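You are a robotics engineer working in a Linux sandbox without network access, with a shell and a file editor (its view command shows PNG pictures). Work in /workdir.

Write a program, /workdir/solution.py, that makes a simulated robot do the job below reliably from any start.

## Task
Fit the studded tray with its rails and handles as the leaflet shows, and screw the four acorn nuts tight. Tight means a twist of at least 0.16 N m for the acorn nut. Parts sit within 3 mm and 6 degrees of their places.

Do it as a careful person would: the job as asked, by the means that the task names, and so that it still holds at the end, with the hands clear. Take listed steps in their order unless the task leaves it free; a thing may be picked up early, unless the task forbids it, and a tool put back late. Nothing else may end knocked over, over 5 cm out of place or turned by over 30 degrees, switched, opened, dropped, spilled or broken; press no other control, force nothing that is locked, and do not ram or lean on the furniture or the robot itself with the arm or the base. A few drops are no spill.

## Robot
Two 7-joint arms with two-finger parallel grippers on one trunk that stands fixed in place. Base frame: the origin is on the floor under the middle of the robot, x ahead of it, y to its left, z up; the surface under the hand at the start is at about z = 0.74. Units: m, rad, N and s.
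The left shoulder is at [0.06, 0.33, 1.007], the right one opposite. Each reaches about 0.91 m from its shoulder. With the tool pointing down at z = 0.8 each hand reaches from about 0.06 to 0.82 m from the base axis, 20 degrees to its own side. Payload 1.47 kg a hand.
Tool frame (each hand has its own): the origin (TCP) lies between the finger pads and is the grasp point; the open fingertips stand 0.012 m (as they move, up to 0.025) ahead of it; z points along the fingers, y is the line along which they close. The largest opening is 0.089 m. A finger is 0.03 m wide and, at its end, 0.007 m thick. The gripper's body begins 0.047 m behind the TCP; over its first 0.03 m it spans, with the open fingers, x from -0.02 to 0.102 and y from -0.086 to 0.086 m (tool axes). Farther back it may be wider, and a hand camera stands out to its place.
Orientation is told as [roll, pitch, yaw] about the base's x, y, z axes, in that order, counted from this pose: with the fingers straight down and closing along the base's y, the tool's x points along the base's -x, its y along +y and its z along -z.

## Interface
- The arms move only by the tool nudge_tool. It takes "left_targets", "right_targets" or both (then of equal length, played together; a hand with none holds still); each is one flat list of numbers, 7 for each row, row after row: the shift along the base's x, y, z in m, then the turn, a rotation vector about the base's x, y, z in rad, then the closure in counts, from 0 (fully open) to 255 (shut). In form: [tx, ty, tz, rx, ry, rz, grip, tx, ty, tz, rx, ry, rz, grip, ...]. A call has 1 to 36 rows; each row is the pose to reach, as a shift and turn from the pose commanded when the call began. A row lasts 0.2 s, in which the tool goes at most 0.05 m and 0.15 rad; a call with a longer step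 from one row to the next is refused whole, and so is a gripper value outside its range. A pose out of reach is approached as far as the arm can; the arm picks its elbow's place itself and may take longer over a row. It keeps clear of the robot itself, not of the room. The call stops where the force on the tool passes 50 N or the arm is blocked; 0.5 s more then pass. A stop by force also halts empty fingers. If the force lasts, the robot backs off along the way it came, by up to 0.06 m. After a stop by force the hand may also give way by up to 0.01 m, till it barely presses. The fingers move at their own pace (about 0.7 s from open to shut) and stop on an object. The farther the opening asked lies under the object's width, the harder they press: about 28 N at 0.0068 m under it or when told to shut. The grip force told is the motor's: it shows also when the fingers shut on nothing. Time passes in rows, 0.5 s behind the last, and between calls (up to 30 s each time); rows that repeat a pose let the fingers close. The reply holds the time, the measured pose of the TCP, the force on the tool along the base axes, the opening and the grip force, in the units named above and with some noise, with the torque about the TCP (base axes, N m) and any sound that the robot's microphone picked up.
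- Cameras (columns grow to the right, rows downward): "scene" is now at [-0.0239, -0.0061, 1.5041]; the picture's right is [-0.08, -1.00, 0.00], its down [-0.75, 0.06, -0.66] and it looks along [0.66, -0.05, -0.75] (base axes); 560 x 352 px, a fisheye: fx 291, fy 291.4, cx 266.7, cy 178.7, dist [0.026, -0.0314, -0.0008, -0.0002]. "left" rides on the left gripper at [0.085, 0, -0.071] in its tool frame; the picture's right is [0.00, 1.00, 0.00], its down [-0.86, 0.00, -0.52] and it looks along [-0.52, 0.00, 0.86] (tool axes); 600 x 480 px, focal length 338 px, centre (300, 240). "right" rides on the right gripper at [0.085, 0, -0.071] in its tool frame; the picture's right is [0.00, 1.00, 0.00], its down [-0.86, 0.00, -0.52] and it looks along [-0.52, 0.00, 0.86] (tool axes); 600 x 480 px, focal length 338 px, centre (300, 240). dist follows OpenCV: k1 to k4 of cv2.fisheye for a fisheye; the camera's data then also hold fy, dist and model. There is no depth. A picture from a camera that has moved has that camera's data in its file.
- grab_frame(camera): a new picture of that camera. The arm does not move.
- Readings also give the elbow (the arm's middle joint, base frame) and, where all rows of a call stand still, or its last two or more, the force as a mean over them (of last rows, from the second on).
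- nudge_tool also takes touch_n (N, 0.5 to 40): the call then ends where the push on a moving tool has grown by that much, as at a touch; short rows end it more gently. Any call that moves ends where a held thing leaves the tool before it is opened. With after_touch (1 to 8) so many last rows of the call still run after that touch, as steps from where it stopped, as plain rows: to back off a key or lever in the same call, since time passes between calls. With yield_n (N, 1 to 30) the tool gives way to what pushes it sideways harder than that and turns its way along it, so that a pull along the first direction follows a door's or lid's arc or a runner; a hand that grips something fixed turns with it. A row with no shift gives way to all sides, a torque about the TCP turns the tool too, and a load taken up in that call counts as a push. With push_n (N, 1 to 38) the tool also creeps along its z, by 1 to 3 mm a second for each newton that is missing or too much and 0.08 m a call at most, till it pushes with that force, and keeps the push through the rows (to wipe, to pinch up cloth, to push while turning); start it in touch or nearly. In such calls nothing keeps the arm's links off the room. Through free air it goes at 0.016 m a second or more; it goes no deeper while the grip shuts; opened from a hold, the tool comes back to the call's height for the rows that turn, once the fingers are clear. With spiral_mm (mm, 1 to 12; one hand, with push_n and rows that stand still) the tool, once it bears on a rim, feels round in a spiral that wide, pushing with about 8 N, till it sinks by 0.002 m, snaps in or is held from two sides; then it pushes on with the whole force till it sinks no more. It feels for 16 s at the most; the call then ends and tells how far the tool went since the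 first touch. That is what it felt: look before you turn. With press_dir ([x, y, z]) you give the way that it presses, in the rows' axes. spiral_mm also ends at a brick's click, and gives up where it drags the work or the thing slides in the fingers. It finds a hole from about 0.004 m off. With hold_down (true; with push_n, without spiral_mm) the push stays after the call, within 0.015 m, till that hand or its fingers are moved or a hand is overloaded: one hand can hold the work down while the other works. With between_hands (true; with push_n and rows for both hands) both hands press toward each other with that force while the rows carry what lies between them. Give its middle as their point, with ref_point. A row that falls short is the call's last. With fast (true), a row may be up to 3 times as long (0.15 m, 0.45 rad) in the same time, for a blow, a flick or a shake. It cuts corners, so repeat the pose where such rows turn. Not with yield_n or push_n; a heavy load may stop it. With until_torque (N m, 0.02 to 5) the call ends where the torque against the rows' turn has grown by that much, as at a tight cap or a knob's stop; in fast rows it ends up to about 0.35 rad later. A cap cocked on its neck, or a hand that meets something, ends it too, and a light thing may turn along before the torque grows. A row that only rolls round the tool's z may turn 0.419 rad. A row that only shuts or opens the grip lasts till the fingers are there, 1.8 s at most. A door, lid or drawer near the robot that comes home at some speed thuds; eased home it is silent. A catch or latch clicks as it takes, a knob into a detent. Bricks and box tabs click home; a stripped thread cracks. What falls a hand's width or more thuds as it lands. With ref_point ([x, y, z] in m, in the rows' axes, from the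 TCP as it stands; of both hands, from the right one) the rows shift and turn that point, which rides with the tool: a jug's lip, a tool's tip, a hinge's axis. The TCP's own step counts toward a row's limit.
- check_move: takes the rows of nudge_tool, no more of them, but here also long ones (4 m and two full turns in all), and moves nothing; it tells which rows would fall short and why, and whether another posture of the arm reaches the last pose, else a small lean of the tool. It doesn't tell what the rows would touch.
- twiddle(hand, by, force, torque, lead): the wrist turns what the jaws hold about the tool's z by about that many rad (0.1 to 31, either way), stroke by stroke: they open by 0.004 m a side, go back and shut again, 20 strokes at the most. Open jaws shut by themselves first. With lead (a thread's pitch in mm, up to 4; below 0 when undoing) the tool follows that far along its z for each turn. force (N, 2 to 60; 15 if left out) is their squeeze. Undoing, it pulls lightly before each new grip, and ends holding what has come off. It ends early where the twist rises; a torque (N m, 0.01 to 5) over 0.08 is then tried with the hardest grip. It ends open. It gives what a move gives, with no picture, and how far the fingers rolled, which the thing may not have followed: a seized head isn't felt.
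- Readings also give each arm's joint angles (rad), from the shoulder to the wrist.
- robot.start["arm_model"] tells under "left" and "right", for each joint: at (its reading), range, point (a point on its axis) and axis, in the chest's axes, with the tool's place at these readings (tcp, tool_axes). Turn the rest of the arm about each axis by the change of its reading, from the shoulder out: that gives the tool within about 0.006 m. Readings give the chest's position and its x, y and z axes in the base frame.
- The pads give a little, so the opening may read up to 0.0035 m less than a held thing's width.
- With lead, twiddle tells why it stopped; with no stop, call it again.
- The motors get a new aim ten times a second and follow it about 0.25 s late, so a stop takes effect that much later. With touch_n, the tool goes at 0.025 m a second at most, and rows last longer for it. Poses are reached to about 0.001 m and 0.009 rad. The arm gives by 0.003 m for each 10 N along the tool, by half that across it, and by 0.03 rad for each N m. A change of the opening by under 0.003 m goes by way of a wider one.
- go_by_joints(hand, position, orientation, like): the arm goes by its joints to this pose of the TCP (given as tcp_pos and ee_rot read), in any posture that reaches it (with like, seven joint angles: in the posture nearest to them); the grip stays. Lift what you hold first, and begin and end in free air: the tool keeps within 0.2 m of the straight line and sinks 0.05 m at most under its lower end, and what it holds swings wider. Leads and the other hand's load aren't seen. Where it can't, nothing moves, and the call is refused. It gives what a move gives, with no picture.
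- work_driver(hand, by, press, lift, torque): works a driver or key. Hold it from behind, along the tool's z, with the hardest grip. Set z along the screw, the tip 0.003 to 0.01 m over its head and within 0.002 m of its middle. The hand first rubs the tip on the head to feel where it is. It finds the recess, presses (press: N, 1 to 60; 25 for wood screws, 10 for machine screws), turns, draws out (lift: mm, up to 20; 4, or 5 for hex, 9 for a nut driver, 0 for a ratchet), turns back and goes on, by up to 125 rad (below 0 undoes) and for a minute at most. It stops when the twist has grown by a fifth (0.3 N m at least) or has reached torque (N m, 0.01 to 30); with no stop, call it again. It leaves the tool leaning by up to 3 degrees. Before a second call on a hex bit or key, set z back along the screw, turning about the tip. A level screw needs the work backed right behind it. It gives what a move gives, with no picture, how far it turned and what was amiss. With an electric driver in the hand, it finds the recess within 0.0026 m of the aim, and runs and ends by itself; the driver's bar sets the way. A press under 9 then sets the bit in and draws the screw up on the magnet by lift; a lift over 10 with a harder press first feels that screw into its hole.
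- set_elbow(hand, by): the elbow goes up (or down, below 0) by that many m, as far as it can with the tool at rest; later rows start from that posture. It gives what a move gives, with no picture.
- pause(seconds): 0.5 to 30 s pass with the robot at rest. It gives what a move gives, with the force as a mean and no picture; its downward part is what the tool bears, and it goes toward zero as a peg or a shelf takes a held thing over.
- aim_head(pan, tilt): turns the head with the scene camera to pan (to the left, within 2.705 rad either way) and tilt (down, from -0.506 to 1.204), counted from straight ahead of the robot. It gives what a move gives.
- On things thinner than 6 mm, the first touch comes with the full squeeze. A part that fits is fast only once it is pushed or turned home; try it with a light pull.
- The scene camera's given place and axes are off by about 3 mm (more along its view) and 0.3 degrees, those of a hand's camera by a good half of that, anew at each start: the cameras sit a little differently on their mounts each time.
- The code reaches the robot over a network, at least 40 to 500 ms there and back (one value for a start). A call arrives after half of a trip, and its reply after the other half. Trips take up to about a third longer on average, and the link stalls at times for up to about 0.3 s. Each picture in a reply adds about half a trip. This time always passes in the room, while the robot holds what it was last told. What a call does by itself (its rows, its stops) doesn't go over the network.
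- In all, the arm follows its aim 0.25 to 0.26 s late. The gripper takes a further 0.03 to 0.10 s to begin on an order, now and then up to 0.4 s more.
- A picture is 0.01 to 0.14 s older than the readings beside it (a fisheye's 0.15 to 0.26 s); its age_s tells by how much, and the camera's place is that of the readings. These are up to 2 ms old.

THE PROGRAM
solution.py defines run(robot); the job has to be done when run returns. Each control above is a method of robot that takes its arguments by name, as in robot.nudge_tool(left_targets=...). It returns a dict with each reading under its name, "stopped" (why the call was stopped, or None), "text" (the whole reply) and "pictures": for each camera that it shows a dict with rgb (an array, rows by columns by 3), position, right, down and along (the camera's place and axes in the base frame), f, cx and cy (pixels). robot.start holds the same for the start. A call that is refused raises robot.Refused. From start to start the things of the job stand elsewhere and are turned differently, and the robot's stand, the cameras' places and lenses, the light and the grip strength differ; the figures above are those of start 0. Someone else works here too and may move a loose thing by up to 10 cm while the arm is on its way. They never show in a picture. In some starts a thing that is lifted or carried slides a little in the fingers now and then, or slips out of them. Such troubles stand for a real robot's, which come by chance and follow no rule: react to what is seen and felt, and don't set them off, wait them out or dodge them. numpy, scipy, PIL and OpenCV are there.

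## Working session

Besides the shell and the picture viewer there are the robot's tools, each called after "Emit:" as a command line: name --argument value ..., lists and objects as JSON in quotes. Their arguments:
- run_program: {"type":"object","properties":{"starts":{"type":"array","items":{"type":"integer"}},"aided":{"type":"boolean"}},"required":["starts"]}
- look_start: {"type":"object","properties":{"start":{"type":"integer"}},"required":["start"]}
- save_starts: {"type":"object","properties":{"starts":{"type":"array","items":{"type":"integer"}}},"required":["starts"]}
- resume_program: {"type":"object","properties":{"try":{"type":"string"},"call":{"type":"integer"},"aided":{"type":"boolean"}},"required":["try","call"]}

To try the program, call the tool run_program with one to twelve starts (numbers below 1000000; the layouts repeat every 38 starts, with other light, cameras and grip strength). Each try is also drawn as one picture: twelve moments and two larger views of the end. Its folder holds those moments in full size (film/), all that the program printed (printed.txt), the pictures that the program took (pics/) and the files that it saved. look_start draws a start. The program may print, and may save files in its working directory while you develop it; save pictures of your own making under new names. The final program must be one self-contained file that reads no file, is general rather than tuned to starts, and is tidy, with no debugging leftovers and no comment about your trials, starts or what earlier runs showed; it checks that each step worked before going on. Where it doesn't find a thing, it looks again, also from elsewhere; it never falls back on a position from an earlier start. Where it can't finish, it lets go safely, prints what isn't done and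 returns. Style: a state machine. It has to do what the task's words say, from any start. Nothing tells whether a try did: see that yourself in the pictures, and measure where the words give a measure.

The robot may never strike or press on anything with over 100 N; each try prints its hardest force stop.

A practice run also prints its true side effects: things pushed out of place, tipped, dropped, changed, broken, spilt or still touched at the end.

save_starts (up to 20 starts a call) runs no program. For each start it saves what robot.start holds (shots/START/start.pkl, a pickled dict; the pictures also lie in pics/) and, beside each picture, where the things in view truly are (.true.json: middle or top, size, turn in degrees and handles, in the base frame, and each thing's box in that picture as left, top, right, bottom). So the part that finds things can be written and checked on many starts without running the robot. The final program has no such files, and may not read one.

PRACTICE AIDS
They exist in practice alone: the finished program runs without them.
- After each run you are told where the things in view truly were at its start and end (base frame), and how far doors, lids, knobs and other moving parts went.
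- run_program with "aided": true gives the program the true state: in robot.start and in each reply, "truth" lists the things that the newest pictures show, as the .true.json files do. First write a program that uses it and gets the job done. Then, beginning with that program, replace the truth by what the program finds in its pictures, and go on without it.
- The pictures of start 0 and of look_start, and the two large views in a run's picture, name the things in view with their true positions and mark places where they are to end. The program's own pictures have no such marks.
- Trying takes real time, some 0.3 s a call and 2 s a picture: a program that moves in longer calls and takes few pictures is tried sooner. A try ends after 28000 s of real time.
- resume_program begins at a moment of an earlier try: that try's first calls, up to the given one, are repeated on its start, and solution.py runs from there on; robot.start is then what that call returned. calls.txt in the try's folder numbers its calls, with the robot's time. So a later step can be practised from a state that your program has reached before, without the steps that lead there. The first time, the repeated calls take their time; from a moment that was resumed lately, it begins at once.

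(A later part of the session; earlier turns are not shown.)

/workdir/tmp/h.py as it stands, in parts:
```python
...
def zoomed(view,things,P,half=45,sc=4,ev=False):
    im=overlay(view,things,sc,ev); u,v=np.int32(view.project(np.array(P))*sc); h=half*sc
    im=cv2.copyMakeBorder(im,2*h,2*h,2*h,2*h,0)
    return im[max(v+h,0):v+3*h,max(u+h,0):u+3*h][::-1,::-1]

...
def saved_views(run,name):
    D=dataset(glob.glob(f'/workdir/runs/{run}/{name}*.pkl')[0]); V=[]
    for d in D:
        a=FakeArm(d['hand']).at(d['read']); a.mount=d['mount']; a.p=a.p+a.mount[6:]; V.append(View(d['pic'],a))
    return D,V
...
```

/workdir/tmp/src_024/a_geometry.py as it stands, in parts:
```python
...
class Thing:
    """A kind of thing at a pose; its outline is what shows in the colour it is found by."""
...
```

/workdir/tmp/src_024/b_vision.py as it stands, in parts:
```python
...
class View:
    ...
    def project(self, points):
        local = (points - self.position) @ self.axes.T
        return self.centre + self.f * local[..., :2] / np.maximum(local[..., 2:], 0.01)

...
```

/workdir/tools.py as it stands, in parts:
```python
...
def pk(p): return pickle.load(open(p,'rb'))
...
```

```bash
cd /workdir; cat tmp/h.py tmp/w1.py tmp/y7.py tmp/y3.py tmp/y4.py
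```

```text
import sys,time; sys.path.insert(0,'/workdir')
from tools import *
import glob
src=''.join(open(f).read() for f in sorted(glob.glob('/workdir/src/[a-z]_*.py')))
exec(compile(src,'all','exec'))
np.set_printoptions(precision=4,suppress=True,linewidth=160)
KIND={'brass baluster':'baluster','acorn nut':'nut','side rail':'rail','arched handle':'handle','studded tray':'tray','green work board':'board','tumbler':'tumbler'}
class FakeArm:
    def __init__(s,name): s.name=name; s.mount=np.zeros(9)
    def at(s,read):
        s.p=np.array(read[s.name+'_tcp_pos']); s.R=Rotation.from_euler('xyz',read[s.name+'_ee_rot']).as_matrix()@TOOL_DOWN; s.width=read[s.name+'_gripper_width']; return s
def views_of(path):
    D=dataset(path); A={n:FakeArm(n) for n in('left','right')}
    for d in D: d['view']=View(d['pic'],A[d['hand']].at(d['read']) if d['hand']!='scene' else None)
    return D,A
def overlay(view,things,sc=1,ev=False):
    im=view.picture['rgb'].copy()
    if ev: im=np.dstack([np.uint8(127+127*view.layers[ev if isinstance(ev,str) else 'brass']*view.seen)]*3)
    im=cv2.resize(im,None,fx=sc,fy=sc,interpolation=cv2.INTER_CUBIC)
    for t in things:
        m=fill(np.zeros(im.shape[:2],np.uint8),[(view.project(p)+0.5)*sc-0.5 for p in t.outline()],1)
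        cs,_=cv2.findContours(m,cv2.RETR_LIST,cv2.CHAIN_APPROX_NONE)
        cv2.drawContours(im,cs,-1,{'nut':(255,0,0),'baluster':(0,255,255)}.get(t.kind,(255,0,255)),1)
    return im
def zoomed(view,things,P,half=45,sc=4,ev=False):
    im=overlay(view,things,sc,ev); u,v=np.int32(view.project(np.array(P))*sc); h=half*sc
    im=cv2.copyMakeBorder(im,2*h,2*h,2*h,2*h,0)
    return im[max(v+h,0):v+3*h,max(u+h,0):u+3*h][::-1,::-1]

def setup(path):
    D,A=views_of(path)
    b=find_slab([D[0]['view']],Grid(np.array([0.6,0]),np.array([0.45,0.7]),5*MM),'board',FELT)
    S=[d['view'] for d in D if d['tag']=='survey']; C=[d['view'] for d in D if d['tag']=='tray']
    tr=find_slab(S,Grid(b.p,np.array([0.24,0.4]),4*MM),'tray',TRAY_FLOOR)
    si=[(v,sight_tray(v,tr)[1]) for v in C]; tr=fit_rings(si,tr,list(A.values()))
    for d in D[1:]: d['view'].place(d['view'].arm.mount)
    b=Match(S,b,0.02,12).fit(b,LEVEL,[UP],(4,2,1,0.5))
    return D,A,S,b,tr
def centre(t): return t.p+t.R[:,2]*0.021 if t.kind=='handle' else t.p
def report(F,T):
    T=[t for t in T if KIND.get(t['name']) in('baluster','nut','rail','handle')]; used=set()
    for f in F:
        k=min(range(len(T)),key=lambda k:apart(T[k]['centre'],centre(f))); t=T[k]; e=(centre(f)-t['centre'])*1000
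        if np.hypot(*e[:2])<12:
            used.add(k); bad=KIND[t['name']]!=f.kind or abs(np.degrees(f.tilt)-t['tilt'])>6
            if bad or f.cover<0.4 or np.abs(e).max()>3: print('   %-9s cover %.2f score %5.0f err %5.1f %5.1f %5.1f tilt %3.0f/%3.0f %s'%(f.kind,f.cover,f.score,*e,np.degrees(f.tilt),t['tilt'],'WRONG '+t['name'] if bad else ''))
        else: print('   %-9s cover %.2f score %5.0f EXTRA'%(f.kind,f.cover,f.score),f.p)
    for k,t in enumerate(T):
        if k not in used: print('   MISSED',t['name'],t['centre'],t['tilt'])
SURV=[('014',n) for n in (8,10,17,22,23,14,6,12)]+[('015',36),('015',30)]
SETS=[('011',1),('011',8),('011',22),('011',31),('013',39),('013',60),('013',36),('013',17)]
def quick(st):
    r,m,b,tr=pk('/workdir/tmp/cache.pkl')[st]; D=dataset(f'/workdir/runs/{r}_start{st}/data.pkl'); A={n:FakeArm(n) for n in m}
    for n in m: A[n].mount=m[n]
    for d in D[1:]: d['view']=View(d['pic'],A[d['hand']].at(d['read']))
    return D,[d['view'] for d in D if d['tag']=='survey'],Thing('board',*b),Thing('tray',*tr)
def topdown(m): return np.ascontiguousarray(np.swapaxes(m,0,1)[::-1,::-1])
class FakeLink:
    def __init__(s): s.state=load(0)
def true_thing(t):
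    k=KIND[t['name']]; yaw=np.radians(t['yaw']); tilt=np.radians(t['tilt']); c=np.array(t['centre'])
    if k in SMALL: return Thing(k,c,turn(UP*(yaw+np.pi/2))@turn([0,tilt if t['tilt']>10 else 0,0]))
    if k=='handle':
        R=turn(UP*yaw)@turn([tilt if t['tilt']>30 else 0,0,0]); return Thing(k,c-R[:,2]*0.021,R)
    if k=='tray': return Thing(k,[c[0],c[1],TRAY_FLOOR],turn(UP*yaw))
    if k=='board': return Thing(k,[c[0],c[1],FELT],turn(UP*(yaw+np.pi/2)))
    return Thing(k,c,turn(UP*yaw))
def true_world(i):
    T=truth(i); th=[true_thing(t) for t in T if KIND.get(t['name']) not in(None,'tumbler')]
    b=[t for t in th if t.kind=='board'] or [Thing('board',np.mean([t.p for t in th if t.kind=='rail'],0)*[1,1,0]+[-0.14,0,FELT])]; b=b[0]
    tr=[t for t in th if t.kind=='tray'][0]; parts=[t for t in th if t.kind not in('board','tray')]
    H=np.full(SPACE.size[::-1],TABLE,np.float32); P=SPACE.points(); x,y=P[...,0]-b.p[0],P[...,1]-b.p[1]
    for dx in (0.06,0.141):
        for dy in (-0.362,-0.443,-0.524): H[np.hypot(x-dx,y-dy)<0.0255]=0.8
    H[np.hypot((x-0.21)/1.1,y-0.495)<0.17]=0.802
    w=(x>0.22)&(y>-0.2)&(y<0.27); H[w]=np.clip(TABLE+3*(x-0.23),TABLE,1.05)[w]
    return b,tr,parts,H
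def state_at(run,clock):
    S,H=pk(f'/workdir/runs/{run}/states.pkl'); s=[x for x in S if x['clock']<=clock][-1]
    H=np.float32(cv2.imdecode(H,0))/500+np.float32(TABLE); T=lambda t:Thing(*t[:3])
    arms=[Arm(FakeLink(),n) for n,_ in s['arms']]
    return s,T(s['board']),T(s['tray']),[T(t) for t in s['loose']],H,arms
def saved_views(run,name):
    D=dataset(glob.glob(f'/workdir/runs/{run}/{name}*.pkl')[0]); V=[]
    for d in D:
        a=FakeArm(d['hand']).at(d['read']); a.mount=d['mount']; a.p=a.p+a.mount[6:]; V.append(View(d['pic'],a))
    return D,V
def find_clutter(V,b,first=None):
    T=find_tumblers(V,b); F=find_fixtures([v.without(T) for v in V],b) if first is None else first
    find_clutter.fixtures=F
    return fill(F.copy(),[SPACE.cells(t.outline()[0]) for t in T],0.8)
ERODE=[5]
exec(open('/workdir/tmp/h.py').read())
import os
def survey(run,name):
    D,V=saved_views(run,name); clock=D[-1]['read']['clock']
    S,H=pk(f'/workdir/runs/{run}/states.pkl'); s=[x for x in S if x['clock']>=clock and not x['stale']]
    s=s[0] if s else S[-1]
    T=lambda t:Thing(*t[:3]); b,tr=T(s['board']),T(s['tray'])
    for v in V:
        m=dict(s['arms'])[v.arm.name]; v.place(m)
    truth=[]
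    for d in D:
        for t in d['truth']:
            if not any(u['name']==t['name'] and apart(u['centre'],t['centre'])<0.008 for u in truth): truth.append(t)
    known=[SEATS[k].carried(tr.p,tr.R) for k in s['filled']]
    return V,b,tr,known,truth
def surveys(run): return [os.path.basename(f)[:3] for f in sorted(glob.glob(f'/workdir/runs/{run}/*_survey.pkl'))]
def judge(F,truth,known):
    T=[t for t in truth if KIND.get(t['name']) in('baluster','nut','rail','handle') and not any(k.kind==KIND[t['name']] and np.linalg.norm(centre(k)-t['centre'])<0.008 for k in known)]
    used=set(); out=[]; lo=1
    for f in F:
        k=min(range(len(T)),key=lambda k:apart(T[k]['centre'],centre(f))) if T else None
        if k is not None and apart(T[k]['centre'],centre(f))<0.012 and k not in used:
            used.add(k); t=T[k]; lo=min(lo,f.in_sight)
            if KIND[t['name']]!=f.kind or abs(np.degrees(f.tilt)-t['tilt'])>8 and not(f.kind in('rail','baluster') and abs(180-np.degrees(f.tilt)-t['tilt'])<8): out.append('WRONG %s t%.0f c%.2f for %s t%.0f'%(f.kind,np.degrees(f.tilt),f.cover,t['name'],t['tilt']))
        else: out.append('EXTRA %s c%.2f s%.2f (%.3f %.3f)'%(f.kind,f.cover,f.in_sight,*f.p[:2]))
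    out+=['MISSED %s %s t%.0f'%(t['name'],t['centre'],t['tilt']) for k,t in enumerate(T) if k not in used]
    return 'n=%d min sight %.2f '%(len(F),lo)+' | '.join(out)
if __name__=='__main__':
  for run in sys.argv[1:]:
    run,_,only=run.partition(':')
    V,b,*_=survey(run,surveys(run)[0]); find_clutter(V,b); FX=find_clutter.fixtures
    for name in surveys(run):
        if only and name not in only.split(','): continue
        V,b,tr,known,truth=survey(run,name); t0=time.time()
        F=find_parts(V,b,tr,find_clutter(V,b,FX),known)
        print(run,name,'%.0fs'%(time.time()-t0),judge(F,truth,known),flush=True)
exec(open('/workdir/tmp/w1.py').read().split("if __name__")[0])
run,name=sys.argv[1:3]; P=np.array(eval(sys.argv[3]))
V,b,*_=survey(run,'001'); find_clutter(V,b); FX=find_clutter.fixtures
V,b,tr,known,truth=survey(run,name)
_s,_r,_p=sweep,recognise,plausible
def sweep(*a):
    G=_s(*a); print('sweep',[(g.kind,g.p,round(np.degrees(g.tilt))) for g in G if apart(g.p,P)<0.05]); return G
def recognise(v,g,*a):
    t=_r(v,g,*a)
    if apart(g.p,P)<0.05: print(' rec',g.kind,g.p,'%.2f %.2f'%(g.cover,g.in_sight),'->',t.kind,t.p,round(np.degrees(t.tilt)),'%.2f %.2f'%(t.cover,t.in_sight),_p(t,v))
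    return t
F=find_parts(V,b,tr,find_clutter(V,b,FX),known); print(judge(F,truth,known))
exec(open('/workdir/tmp/h.py').read())
ims=[]
for n in sys.argv[2:]:
    D,V=saved_views(sys.argv[1],n)
    for d,v in zip(D,V):
        t=Thing(*d['part']); ims.append(zoomed(v,[t],t.p,70,3))
ims+=[0*ims[0]]*(-len(ims)%4)
Image.fromarray(np.vstack([np.hstack(ims[k:k+4]) for k in range(0,len(ims),4)])).save('/workdir/tmp/v.png')
exec(open('/workdir/tmp/h.py').read())
last={}
for f in sorted(glob.glob(f'/workdir/runs/{sys.argv[1]}/[0-9]*.pkl')):
    for d in pk(f):
        N=sorted((round(t['centre'][0],3),round(t['centre'][1],3),round(t['centre'][2],3),round(t['tilt'])) for t in d['truth'] if KIND.get(t['name'])==sys.argv[2])
        new=[n for n in N if not any(np.linalg.norm(np.subtract(n,m)[:3])<0.004 for m in last)]
        for n in new: last[n]=1
        if new: print(f[-16:],d['read']['clock'],new)
```

```bash
cd /workdir; for r in 28 58 44; do echo "#### $r"; grep -n -e DROP -e '!!!!' -e GIVEN runs/024_start$r/log.txt | cut -c1-170 | head -24; ls runs/024_start$r | grep survey | tr '\n' ' '; done
```

```text
#### 28
125:DROP rail row 4 of 8 at [ 0.5883 -0.0188  0.8451] board [ 0.514 -0.019  0.752] width 0.0029
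126:!!!! carry dropped
150:!!!! confirm the rail is not on its seat
175:DROP rail row 5 of 8 at [ 0.5566 -0.0184  0.8455] board [ 0.514  -0.0185  0.752 ] width 0.0027
176:!!!! carry dropped
196:!!!! confirm the rail is not on its seat
211:!!!! choose no hand can get at a rail
217:!!!! survey the tray is not where it was
223:!!!! survey the tray is not where it was
229:!!!! survey the tray is not where it was
235:!!!! survey the tray is not where it was
250:!!!! choose no hand can get at a rail
265:!!!! choose no hand can get at a rail
280:GIVEN UP
001_survey.pkl 020_survey.pkl 022_survey.pkl 025_survey.pkl 027_survey.pkl 028_survey.pkl 029_survey.pkl 030_survey.pkl 031_survey.pkl 032_survey.pkl 033_survey.pkl 034_survey.pkl #### 58
74:!!!! carry the left arm was stopped: stopped in row 6 (left hand): the held thing left the tool; the commanded pose is now the measured one
96:!!!! confirm the baluster is not on its seat
121:!!!! pick the baluster has moved
149:!!!! inspect the baluster is not where it was
220:DROP rail row 6 of 22 at [0.538  0.104  0.8342] board [0.6665 0.0265 0.752 ] width 0.0007
221:!!!! carry dropped
250:DROP rail row 7 of 16 at [0.7239 0.111  0.8495] board [0.6665 0.0265 0.752 ] width 0.0017
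251:!!!! carry dropped
272:!!!! choose no hand can get at a rail
291:!!!! choose no hand can get at a rail
311:!!!! choose no hand can get at a rail
332:GIVEN UP
001_survey.pkl 012_survey.pkl 014_survey.pkl 022_survey.pkl 033_survey.pkl 036_survey.pkl 037_survey.pkl 038_survey.pkl 039_survey.pkl #### 44
141:DROP rail row 12 of 19 at [0.6353 0.0867 0.856 ] board [0.619 0.046 0.752] width 0.0007
142:!!!! carry dropped
169:DROP rail row 11 of 19 at [0.6369 0.1331 0.8407] board [0.619 0.046 0.752] width 0.0009
170:!!!! carry dropped
196:!!!! pick the fingers did not get the rail
207:!!!! pick the fingers did not get the rail
218:!!!! pick the fingers did not get the rail
229:!!!! pick the fingers did not get the rail
240:!!!! pick the fingers did not get the rail
251:!!!! pick the fingers did not get the rail
262:!!!! pick the fingers did not get the rail
273:!!!! pick the fingers did not get the rail
284:!!!! pick the fingers did not get the rail
295:!!!! pick the fingers did not get the rail
306:!!!! pick the fingers did not get the rail
317:!!!! pick the fingers did not get the rail
328:!!!! pick the fingers did not get the rail
339:!!!! pick the fingers did not get the rail
350:!!!! pick the fingers did not get the rail
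361:!!!! pick the fingers did not get the rail
372:!!!! pick the fingers did not get the rail
383:!!!! pick the fingers did not get the rail
394:!!!! pick the fingers did not get the rail
405:!!!! pick the fingers did not get the rail
001_survey.pkl 002_survey.pkl 021_survey.pkl 024_survey.pkl 
```

```bash
cd /workdir; sed -n '168,225p' runs/024_start44/log.txt | cut -c1-220; echo; sed -n '205,240p' runs/024_start28/log.txt | cut -c1-200; echo; sed -n '250,275p' runs/024_start58/log.txt | cut -c1-200
```

```text
== carry 593.6000 left
DROP rail row 11 of 19 at [0.6369 0.1331 0.8407] board [0.619 0.046 0.752] width 0.0009
!!!! carry dropped
== recover 601.1000 left
== choose 603.4000 left
== survey 603.4000 left
  board 0.6178 [0.619 0.047 0.752]
  kept 024_survey call 353
  tray 3 3 144 46 shift 10.39 err 0.5 -1.1 0.0 tilt 0
  found baluster 90 0.53 [0.743  0.1305 0.761 ] err 35.0 49.5 -16.0 tilt 0
  found baluster 90 0.46 [0.653 0.09  0.772] err -55.0 9.0 -5.0 tilt 0
  found nut 90 0.84 [ 0.742 -0.294  0.752] err 1.0 -2.0 0.0 tilt 135
  found handle 0 0.40 [0.5902 0.2361 0.756 ] err 1.2 -0.9 0.0 tilt 0
  found nut 0 0.76 [ 0.714 -0.144  0.767] err 0.0 -2.0 0.0 tilt 0
  found handle 0 0.46 [ 0.5863 -0.1925  0.756 ] err 0.3 -0.5 1.0 tilt 0
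  found nut 0 0.73 [ 0.4425 -0.218   0.767 ] err -0.5 -1.0 0.0 tilt 0
  found nut 0 0.73 [ 0.517 -0.254  0.767] err 1.0 -2.0 0.0 tilt 0
  found rail 7 0.74 [0.6544 0.1319 0.7699] err 0.4 -1.1 -0.1 tilt 8
  found baluster 90 0.30 [0.7135 0.1125 0.761 ] err 5.5 31.5 -16.0 tilt 0
== choose 657.2000 right
== inspect 691.1000 left
  seen rail 90 0.92 [0.6542 0.1318 0.7706] err 0.2 -1.2 0.6 tilt 8 moved 0.3 3
  kept 025_inspect call 368
  plan left 0.76 gap 0.0160 lean [0.     1.5708] held [ 8.  0. 20.] seat None [0.5795 0.17   0.7672] 50
== pick 703.4000 left
  kept 026_hover call 370
  hover 0.92 0.92 0.85 [-0.9124  0.3951 -0.1074] pose [ 0.817  0.654 -0.599  1.702  0.497  0.822 -0.398] ease 0.94
  gripped 0.0118 shift [ 0.3774 -0.      0.2615] [-0.9 -0.2  0.4] 27.9
!!!! pick the fingers did not get the rail
== recover 717.5000 left
== choose 719.9000 left
== inspect 719.9000 left
  seen rail 90 0.91 [0.6533 0.1325 0.7702] err -0.7 -0.5 0.2 tilt 8 moved 1.2 3
  kept 027_inspect call 385
  plan left 1.00 gap 0.0160 lean [0.     1.5708] held [ 8.  0. 20.] seat None [0.5795 0.17   0.7672] 50
== pick 731.5000 left
  kept 028_hover call 388
  hover 0.91 0.91 0.85 [0. 0. 0.] pose [ 0.372  0.553 -0.063  1.742  0.061  0.726 -0.127] ease 0.92
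  gripped 0.0121 shift [0.1906 0.     0.1802] [0.2 0.6 0.4] 27.7
!!!! pick the fingers did not get the rail
== recover 747.6000 left
== choose 749.9000 left
== inspect 749.9000 left
  seen rail 90 0.91 [0.654  0.1323 0.7702] err -0.0 -0.7 0.2 tilt 8 moved 0.7 3
  kept 029_inspect call 402
  plan left 0.68 gap 0.0160 lean [0.     1.5708] held [26.  0. 20.] seat None [0.5795 0.17   0.7672] 50
== pick 761.1000 left
  kept 030_hover call 404
  hover 0.92 0.92 0.81 [0. 0. 0.] pose [ 0.361  0.503 -0.052  1.824  0.054  0.696 -0.133] ease 0.84
  gripped 0.0122 shift [-0.0634  0.      0.0211] [ 0.  -0.3 -0.4] 28.0
!!!! pick the fingers did not get the rail
== recover 776.3000 left
== choose 778.7000 left
== inspect 778.7000 left
  seen rail 90 0.91 [0.6545 0.1325 0.7702] err 0.5 -1.5 0.2 tilt 8 moved 0.6 3
  kept 031_inspect call 419
  plan left 1.09 gap 0.0160 lean [0.     1.5708] held [ 8.  0. 20.] seat None [0.5795 0.17   0.7672] 50
== pick 789.1000 left

  found handle 0 0.49 [ 0.4847 -0.2089  0.756 ] err -0.3 1.1 0.0 tilt 0
  found nut 0 0.69 [ 0.449 -0.277  0.767] err -0.0 1.0 0.0 tilt 0
  found nut 0 0.81 [ 0.327  -0.3295  0.755 ] err -0.0 1.5 0.0 tilt 0
  found nut 0 0.78 [ 0.492 -0.35   0.755] err -0.0 1.0 0.0 tilt 0
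  found rail 0 0.95 [ 0.5887 -0.019   0.756 ] err -3.3 0.0 0.0 tilt 0
== choose 785.7000 left
!!!! choose no hand can get at a rail
== recover 785.7000 left
== choose 785.7000 left
== survey 785.7000 left
  board 0.6055 [ 0.513 -0.02   0.752]
  kept 028_survey call 457
!!!! survey the tray is not where it was
== recover 862.9000 right
== choose 862.9000 right
== survey 862.9000 right
  board 0.6087 [ 0.514 -0.021  0.752]
  kept 029_survey call 493
!!!! survey the tray is not where it was
== recover 918.2000 left
== choose 918.2000 left
== survey 918.2000 left
  board 0.6151 [ 0.514 -0.021  0.752]
  kept 030_survey call 530
!!!! survey the tray is not where it was
== recover 967.6000 right
== choose 967.6000 right
== survey 967.6000 right
  board 0.6048 [ 0.513 -0.021  0.752]
  kept 031_survey call 573
!!!! survey the tray is not where it was
== recover 1030.6000 left
== choose 1030.6000 left
== survey 1030.6000 left
  board 0.6128 [ 0.514 -0.021  0.752]
  kept 032_survey call 610

DROP rail row 7 of 16 at [0.7239 0.111  0.8495] board [0.6665 0.0265 0.752 ] width 0.0017
!!!! carry dropped
== recover 895.8000 left
== choose 898.2000 left
== survey 898.2000 left
  board 0.6437 [0.67  0.027 0.752]
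  kept 036_survey call 484
  tray 3 3 128 29 shift 4.81 err -0.1 0.2 0.0 tilt 0
  found baluster 90 0.41 [0.4665 0.109  0.749 ] err -95.5 -34.0 -28.0 tilt 0
  found baluster 90 0.38 [0.5205 0.107  0.761 ] err -41.5 -36.0 -16.0 tilt 0
  found baluster 90 0.43 [0.5995 0.104  0.772 ] err 37.5 -39.0 -5.0 tilt 0
  found baluster 90 0.33 [0.6405 0.102  0.772 ] err -66.5 -44.0 -5.0 tilt 0
  found handle 0 0.51 [0.5601 0.3853 0.744 ] err -0.9 1.3 0.0 tilt 0
  found nut 0 0.78 [ 0.4705 -0.103   0.755 ] err -0.5 0.0 0.0 tilt 0
  found nut 0 0.73 [ 0.519  -0.1455  0.767 ] err -0.0 1.5 0.0 tilt 0
  found handle 0 0.43 [ 0.6405 -0.165   0.756 ] err -0.5 0.0 0.0 tilt 0
  found nut 0 0.74 [ 0.6565 -0.227   0.767 ] err -0.5 0.0 0.0 tilt 0
  found nut 0 0.84 [ 0.5955 -0.293   0.755 ] err -0.5 1.0 0.0 tilt 0
  found rail 3 0.61 [0.7421 0.0995 0.7604] err 0.1 -0.5 -3.6 tilt 9
  found baluster 90 0.21 [0.428 0.113 0.749] err -134.0 -30.0 -28.0 tilt 0
  found baluster 90 0.28 [0.577 0.106 0.772] err 15.0 -37.0 -5.0 tilt 0
== choose 949.6000 right
!!!! choose no hand can get at a rail
== recover 949.6000 right
== choose 949.6000 right
== survey 949.6000 right
```

```bash
cd /workdir; export OMP_NUM_THREADS=1; cat > tmp/z1.py <<'E'
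# z1.py RUN NNN x y [half] : crops of all saved views around a place, with the loose parts known after
exec(open('/workdir/tmp/h.py').read())
run,name=sys.argv[1:3]; P=np.array([float(sys.argv[3]),float(sys.argv[4]),0.775]); half=float(sys.argv[5]) if len(sys.argv)>5 else 0.14
D,V=saved_views(run,name); clock=D[-1]['read']['clock']
S,H=pk(f'/workdir/runs/{run}/states.pkl'); s=[x for x in S if x['clock']>=clock]; s=s[0] if s else S[-1]
L=[Thing(*t[:3]) for t in s['loose']]
V.sort(key=lambda v:-v.seen[tuple(np.clip(np.int32(v.project(P))[::-1],0,[479,599]))]*1+np.linalg.norm(v.project(P)-[300,200])/1000)
ims=[]
for v in V[:4]:
    h=int(half*v.f/np.linalg.norm(P-v.position)); im=zoomed(v,L,P,h,3); ims.append(cv2.resize(np.ascontiguousarray(im),(640,640),interpolation=cv2.INTER_AREA))
ims+=[0*ims[0]]*(-len(ims)%2)
Image.fromarray(np.vstack([np.hstack(ims[k:k+2]) for k in range(0,len(ims),2)])).save(sys.argv[6] if len(sys.argv)>6 else '/workdir/tmp/v.png')
E
python tmp/z1.py 024_start44 024 0.645 0.11 0.16 tmp/v1.png; python tmp/z1.py 024_start28 027 0.585 -0.02 0.16 tmp/v2.png; python tmp/z1.py 024_start58 036 0.64 0.1 0.2 tmp/v3.png
```

```text
(no output)
```

View /workdir/tmp/v1.png

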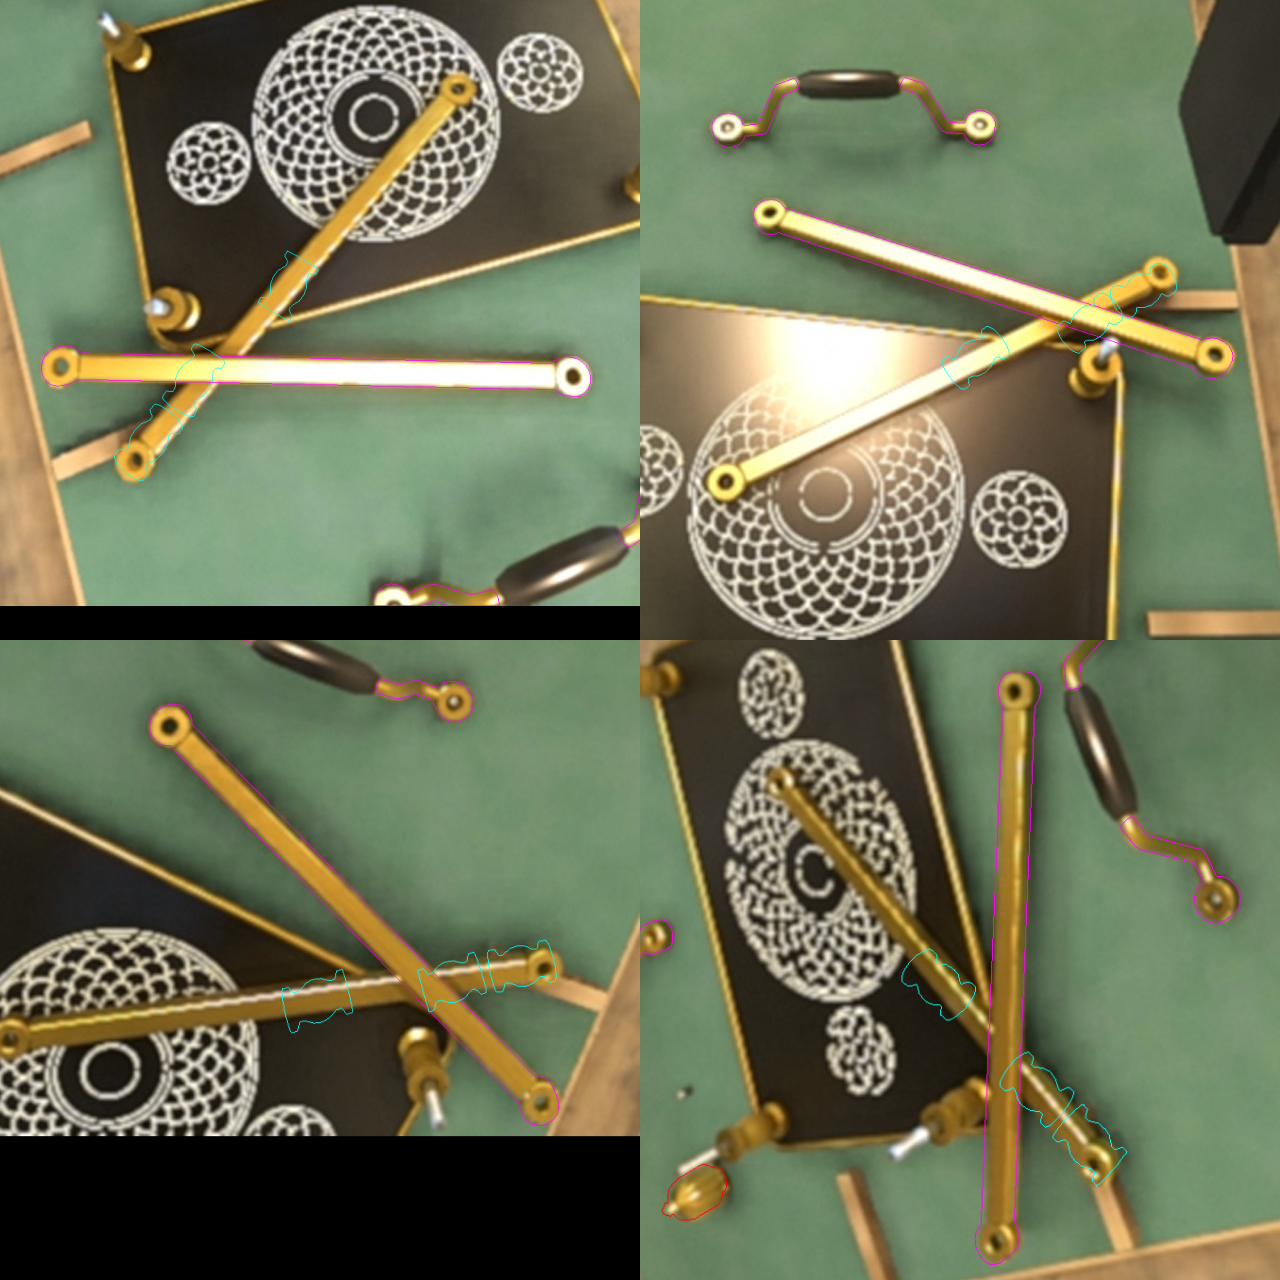

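View /workdir/tmp/v2.png

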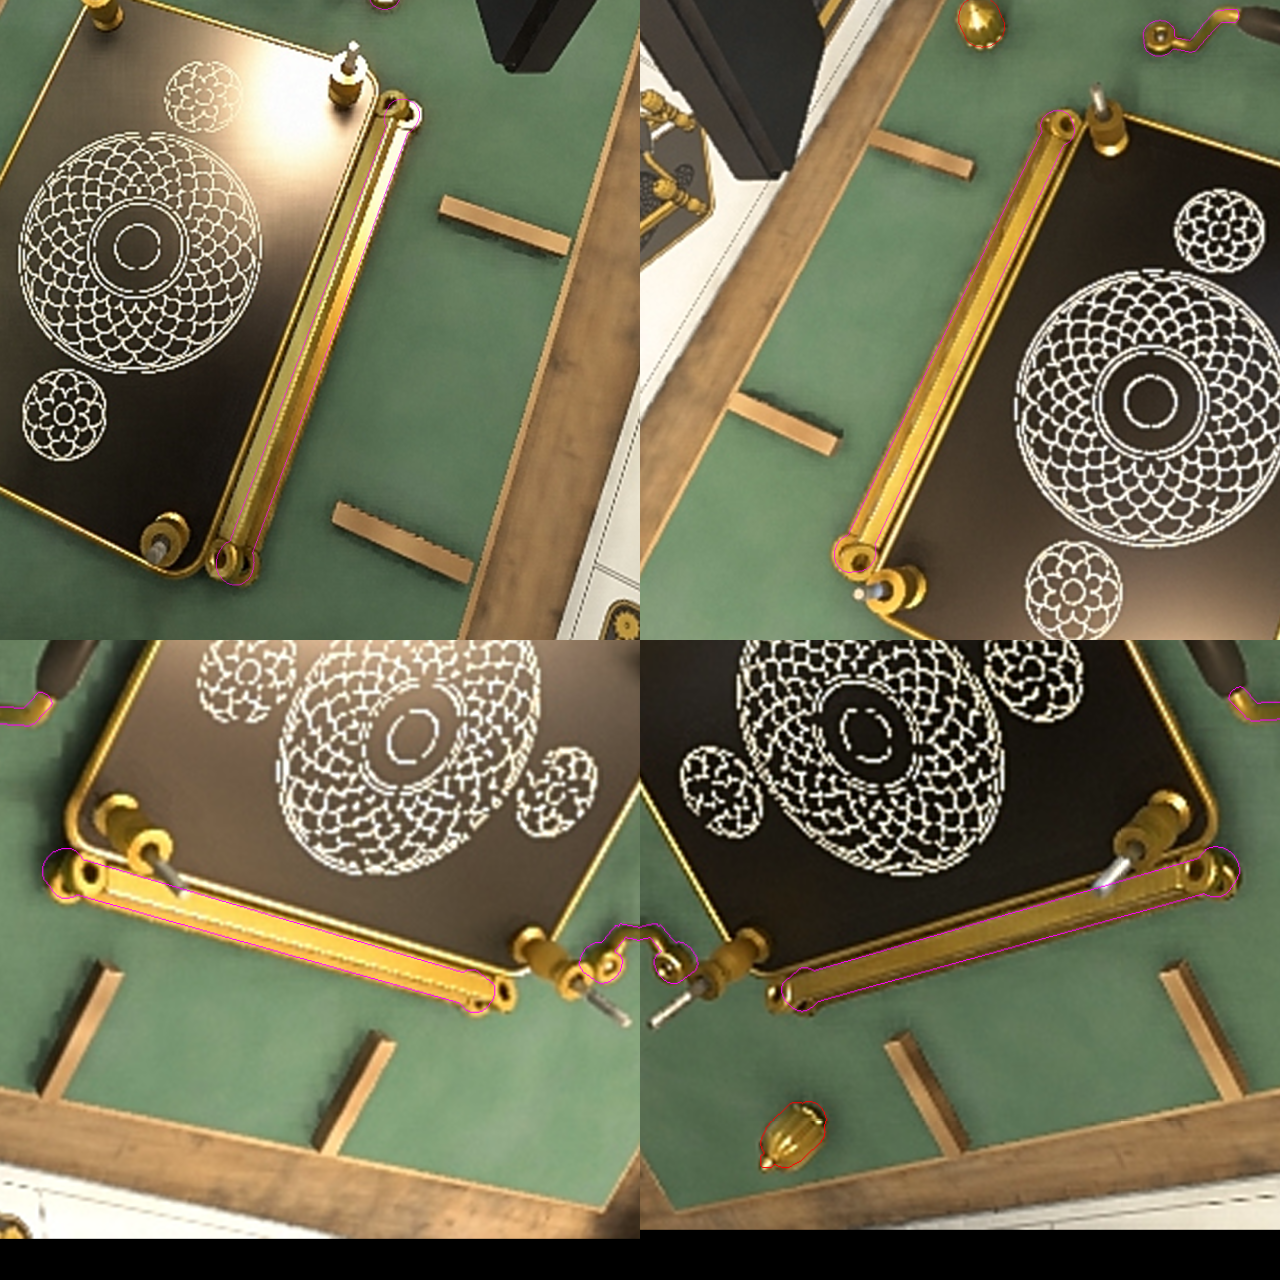

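View /workdir/tmp/v3.png

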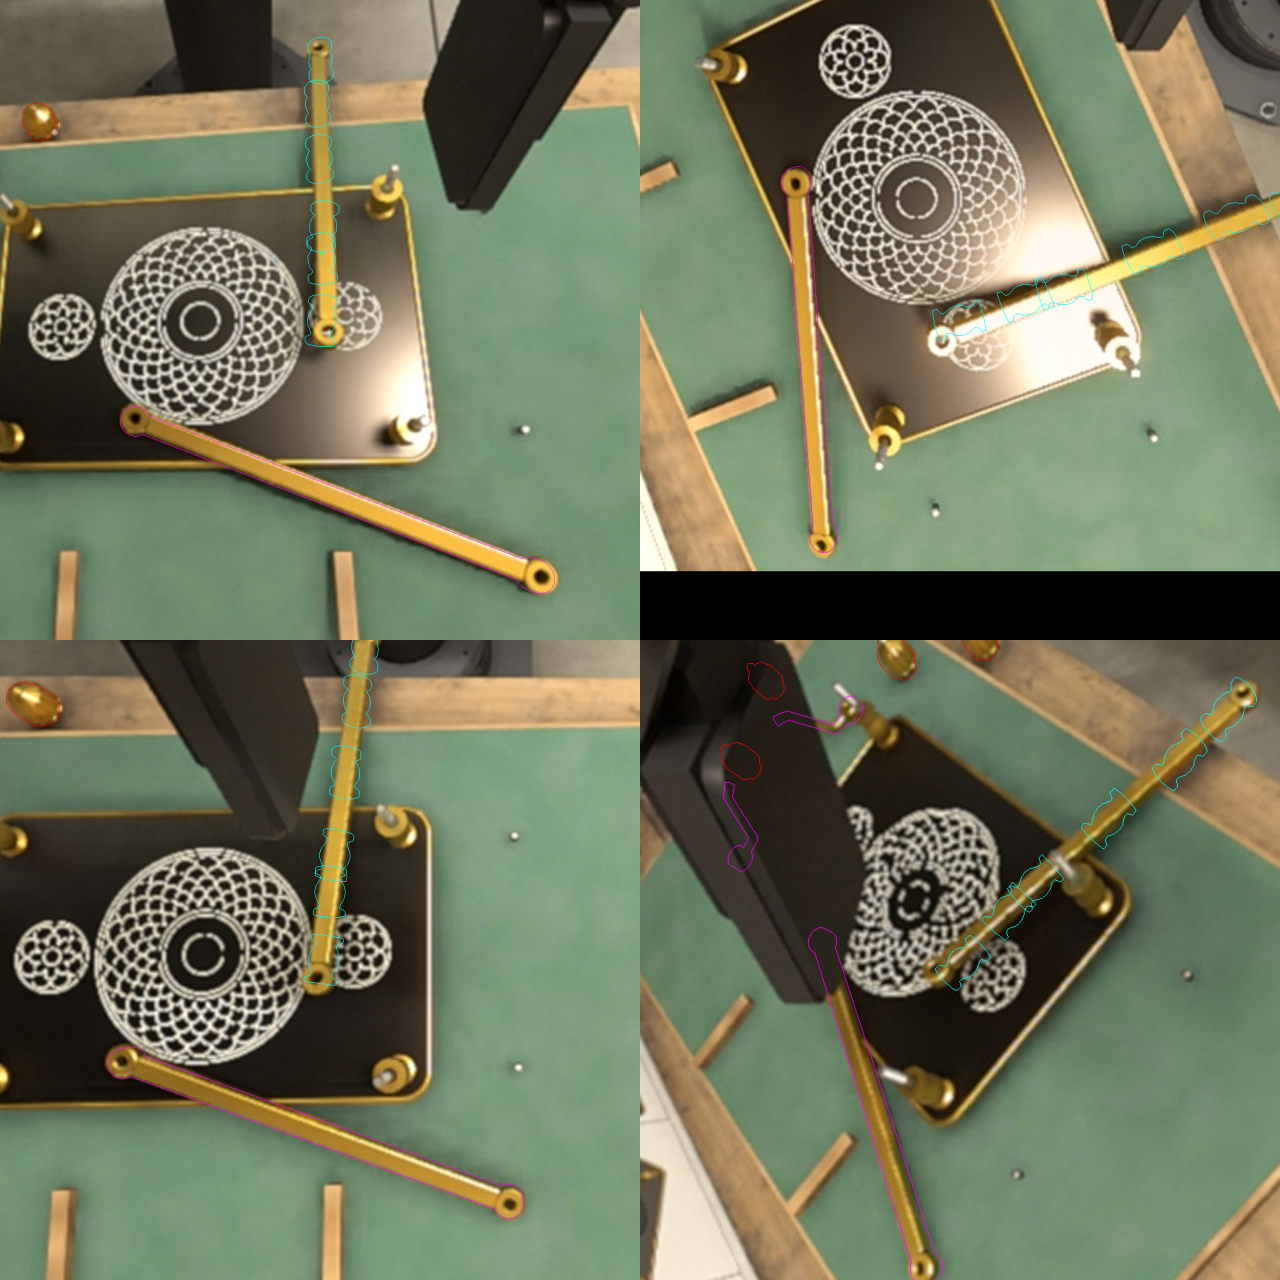

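```bash
cd /workdir; export OMP_NUM_THREADS=1; (python tmp/y7.py 024_start58 036 "[0.535,0.107]" | grep -v baluster | cut -c1-300; python tmp/y7.py 024_start58 037 "[0.535,0.107]" | grep -v baluster | cut -c1-300) > tmp/o1.txt 2>&1 & (python tmp/y7.py 024_start44 024 "[0.639,0.082]" | grep -v baluster| cut -c1-300) > tmp/o2.txt 2>&1; wait; cat tmp/o1.txt tmp/o2.txt; for r in 29 33 37 52; do echo "#### $r"; grep -n -e DROP -e '!!!!' -e GIVEN runs/024_start$r/log.txt | cut -c1-140 | tail -9; ls runs/024_start$r | grep survey | tr '\n' ' '; done
```

```text
sweep []
sweep [('handle', array([0.5005, 0.108 , 0.744 ]), 0)]
sweep []
sweep [('handle', array([0.5285, 0.1065, 0.744 ]), 0)]
sweep [('rail', array([0.6475, 0.082 , 0.764 ]), 0), ('rail', array([0.6655, 0.124 , 0.764 ]), 0)]
 rec rail [0.6435 0.083  0.764 ] 0.29 1.00 -> rail [0.6426 0.0828 0.767 ] 0 0.31 1.00 False
sweep [('handle', array([0.6815, 0.1   , 0.764 ]), 0), ('handle', array([0.6755, 0.054 , 0.7609]), 92)]
#### 29
360:!!!! carry dropped
382:DROP handle row 2 of 16 at [ 0.4876 -0.1989  0.8086] board [ 0.515 -0.02   0.752] width 0.0048
383:!!!! carry dropped
419:!!!! carry the handle has slid in the fingers
460:!!!! slide_on the handle does not go onto its stud
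501:!!!! choose no loose handle is in sight
513:!!!! choose no loose handle is in sight
525:!!!! choose no loose handle is in sight
537:GIVEN UP
001_survey.pkl 020_survey.pkl 022_survey.pkl 025_survey.pkl 032_survey.pkl 034_survey.pkl 037_survey.pkl 040_survey.pkl 042_survey.pkl 049_survey.pkl 052_survey.pkl 058_survey.pkl 062_survey.pkl 067_survey.pkl 068_survey.pkl 069_survey.pkl #### 33
306:!!!! carry dropped
329:DROP handle row 11 of 14 at [0.5922 0.0276 0.8413] board [0.6145 0.13   0.752 ] width 0.0042
330:!!!! carry dropped
347:!!!! confirm the handle is not on its seat
385:!!!! inspect the handle is not where it was
398:!!!! choose no loose handle is in sight
410:!!!! choose no loose handle is in sight
422:!!!! choose no loose handle is in sight
434:GIVEN UP
001_survey.pkl 018_survey.pkl 025_survey.pkl 027_survey.pkl 030_survey.pkl 037_survey.pkl 040_survey.pkl 044_survey.pkl 047_survey.pkl 049_survey.pkl 055_survey.pkl 056_survey.pkl 057_survey.pkl 058_survey.pkl #### 37
391:DROP handle row 2 of 35 at [0.4465 0.0911 0.8319] board [0.5105 0.07   0.752 ] width 0.0044
392:!!!! carry dropped
435:DROP handle row 12 of 16 at [0.3499 0.0103 0.8416] board [0.5105 0.0705 0.752 ] width 0.0047
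436:!!!! carry dropped
454:!!!! confirm the handle is not on its seat
467:!!!! choose no hand can get at a handle
479:!!!! choose no loose handle is in sight
491:!!!! choose no loose handle is in sight
503:GIVEN UP
001_survey.pkl 008_survey.pkl 010_survey.pkl 025_survey.pkl 028_survey.pkl 035_survey.pkl 037_survey.pkl 040_survey.pkl 043_survey.pkl 050_survey.pkl 053_survey.pkl 060_survey.pkl 062_survey.pkl 063_survey.pkl 064_survey.pkl 065_survey.pkl #### 52
372:!!!! carry dropped
395:DROP handle row 12 of 30 at [ 0.6391 -0.0028  0.882 ] board [ 0.665  -0.0695  0.752 ] width 0.0040
396:!!!! carry dropped
443:DROP handle row 10 of 23 at [0.6474 0.0262 0.8658] board [ 0.665  -0.0695  0.752 ] width 0.0043
444:!!!! carry dropped
456:!!!! choose no loose handle is in sight
468:!!!! choose no loose handle is in sight
480:!!!! choose no loose handle is in sight
492:GIVEN UP
001_survey.pkl 002_survey.pkl 018_survey.pkl 027_survey.pkl 030_survey.pkl 037_survey.pkl 040_survey.pkl 047_survey.pkl 054_survey.pkl 057_survey.pkl 064_survey.pkl 065_survey.pkl 066_survey.pkl 067_survey.pkl 
```

```bash
cd /workdir; export OMP_NUM_THREADS=1; cat > tmp/z2.py <<'E'
# z2.py out "RUN NNN x y half" ... : two crops each, picture and brass layer
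exec(open('/workdir/tmp/h.py').read())
rows=[]
for spec in sys.argv[2:]:
    run,name,x,y,half=spec.split(); P=np.array([float(x),float(y),0.785]); half=float(half)
    D,V=saved_views(run,name); clock=D[-1]['read']['clock']
    S,H=pk(f'/workdir/runs/{run}/states.pkl'); s=[x for x in S if x['clock']>=clock]; s=s[0] if s else S[-1]
    L=[Thing(*t[:3]) for t in s['loose']]
    V.sort(key=lambda v:-v.seen[tuple(np.clip(np.int32(v.project(P))[::-1],0,[479,599]))]*1+np.linalg.norm(v.project(P)-[300,200])/1000)
    ims=[]
    for v,ev in ((V[0],False),(V[0],True),(V[min(2,len(V)-1)],False),(V[min(2,len(V)-1)],True)):
        h=int(half*v.f/np.linalg.norm(P-v.position)); im=zoomed(v,L,P,h,3,ev); ims.append(cv2.resize(np.ascontiguousarray(im),(380,380),interpolation=cv2.INTER_AREA))
    rows.append(np.hstack(ims))
Image.fromarray(np.vstack(rows)).save(sys.argv[1])
E
python tmp/z2.py tmp/v1.png "024_start29 067 0.489 0.091 0.11" "024_start33 056 0.589 0.051 0.11" "024_start37 063 0.332 0.003 0.11" "024_start52 065 0.628 -0.002 0.11" & python tmp/z2.py tmp/v2.png "024_start58 036 0.535 0.107 0.15" "024_start44 024 0.64 0.09 0.15"; wait
```

```text
(no output)
```

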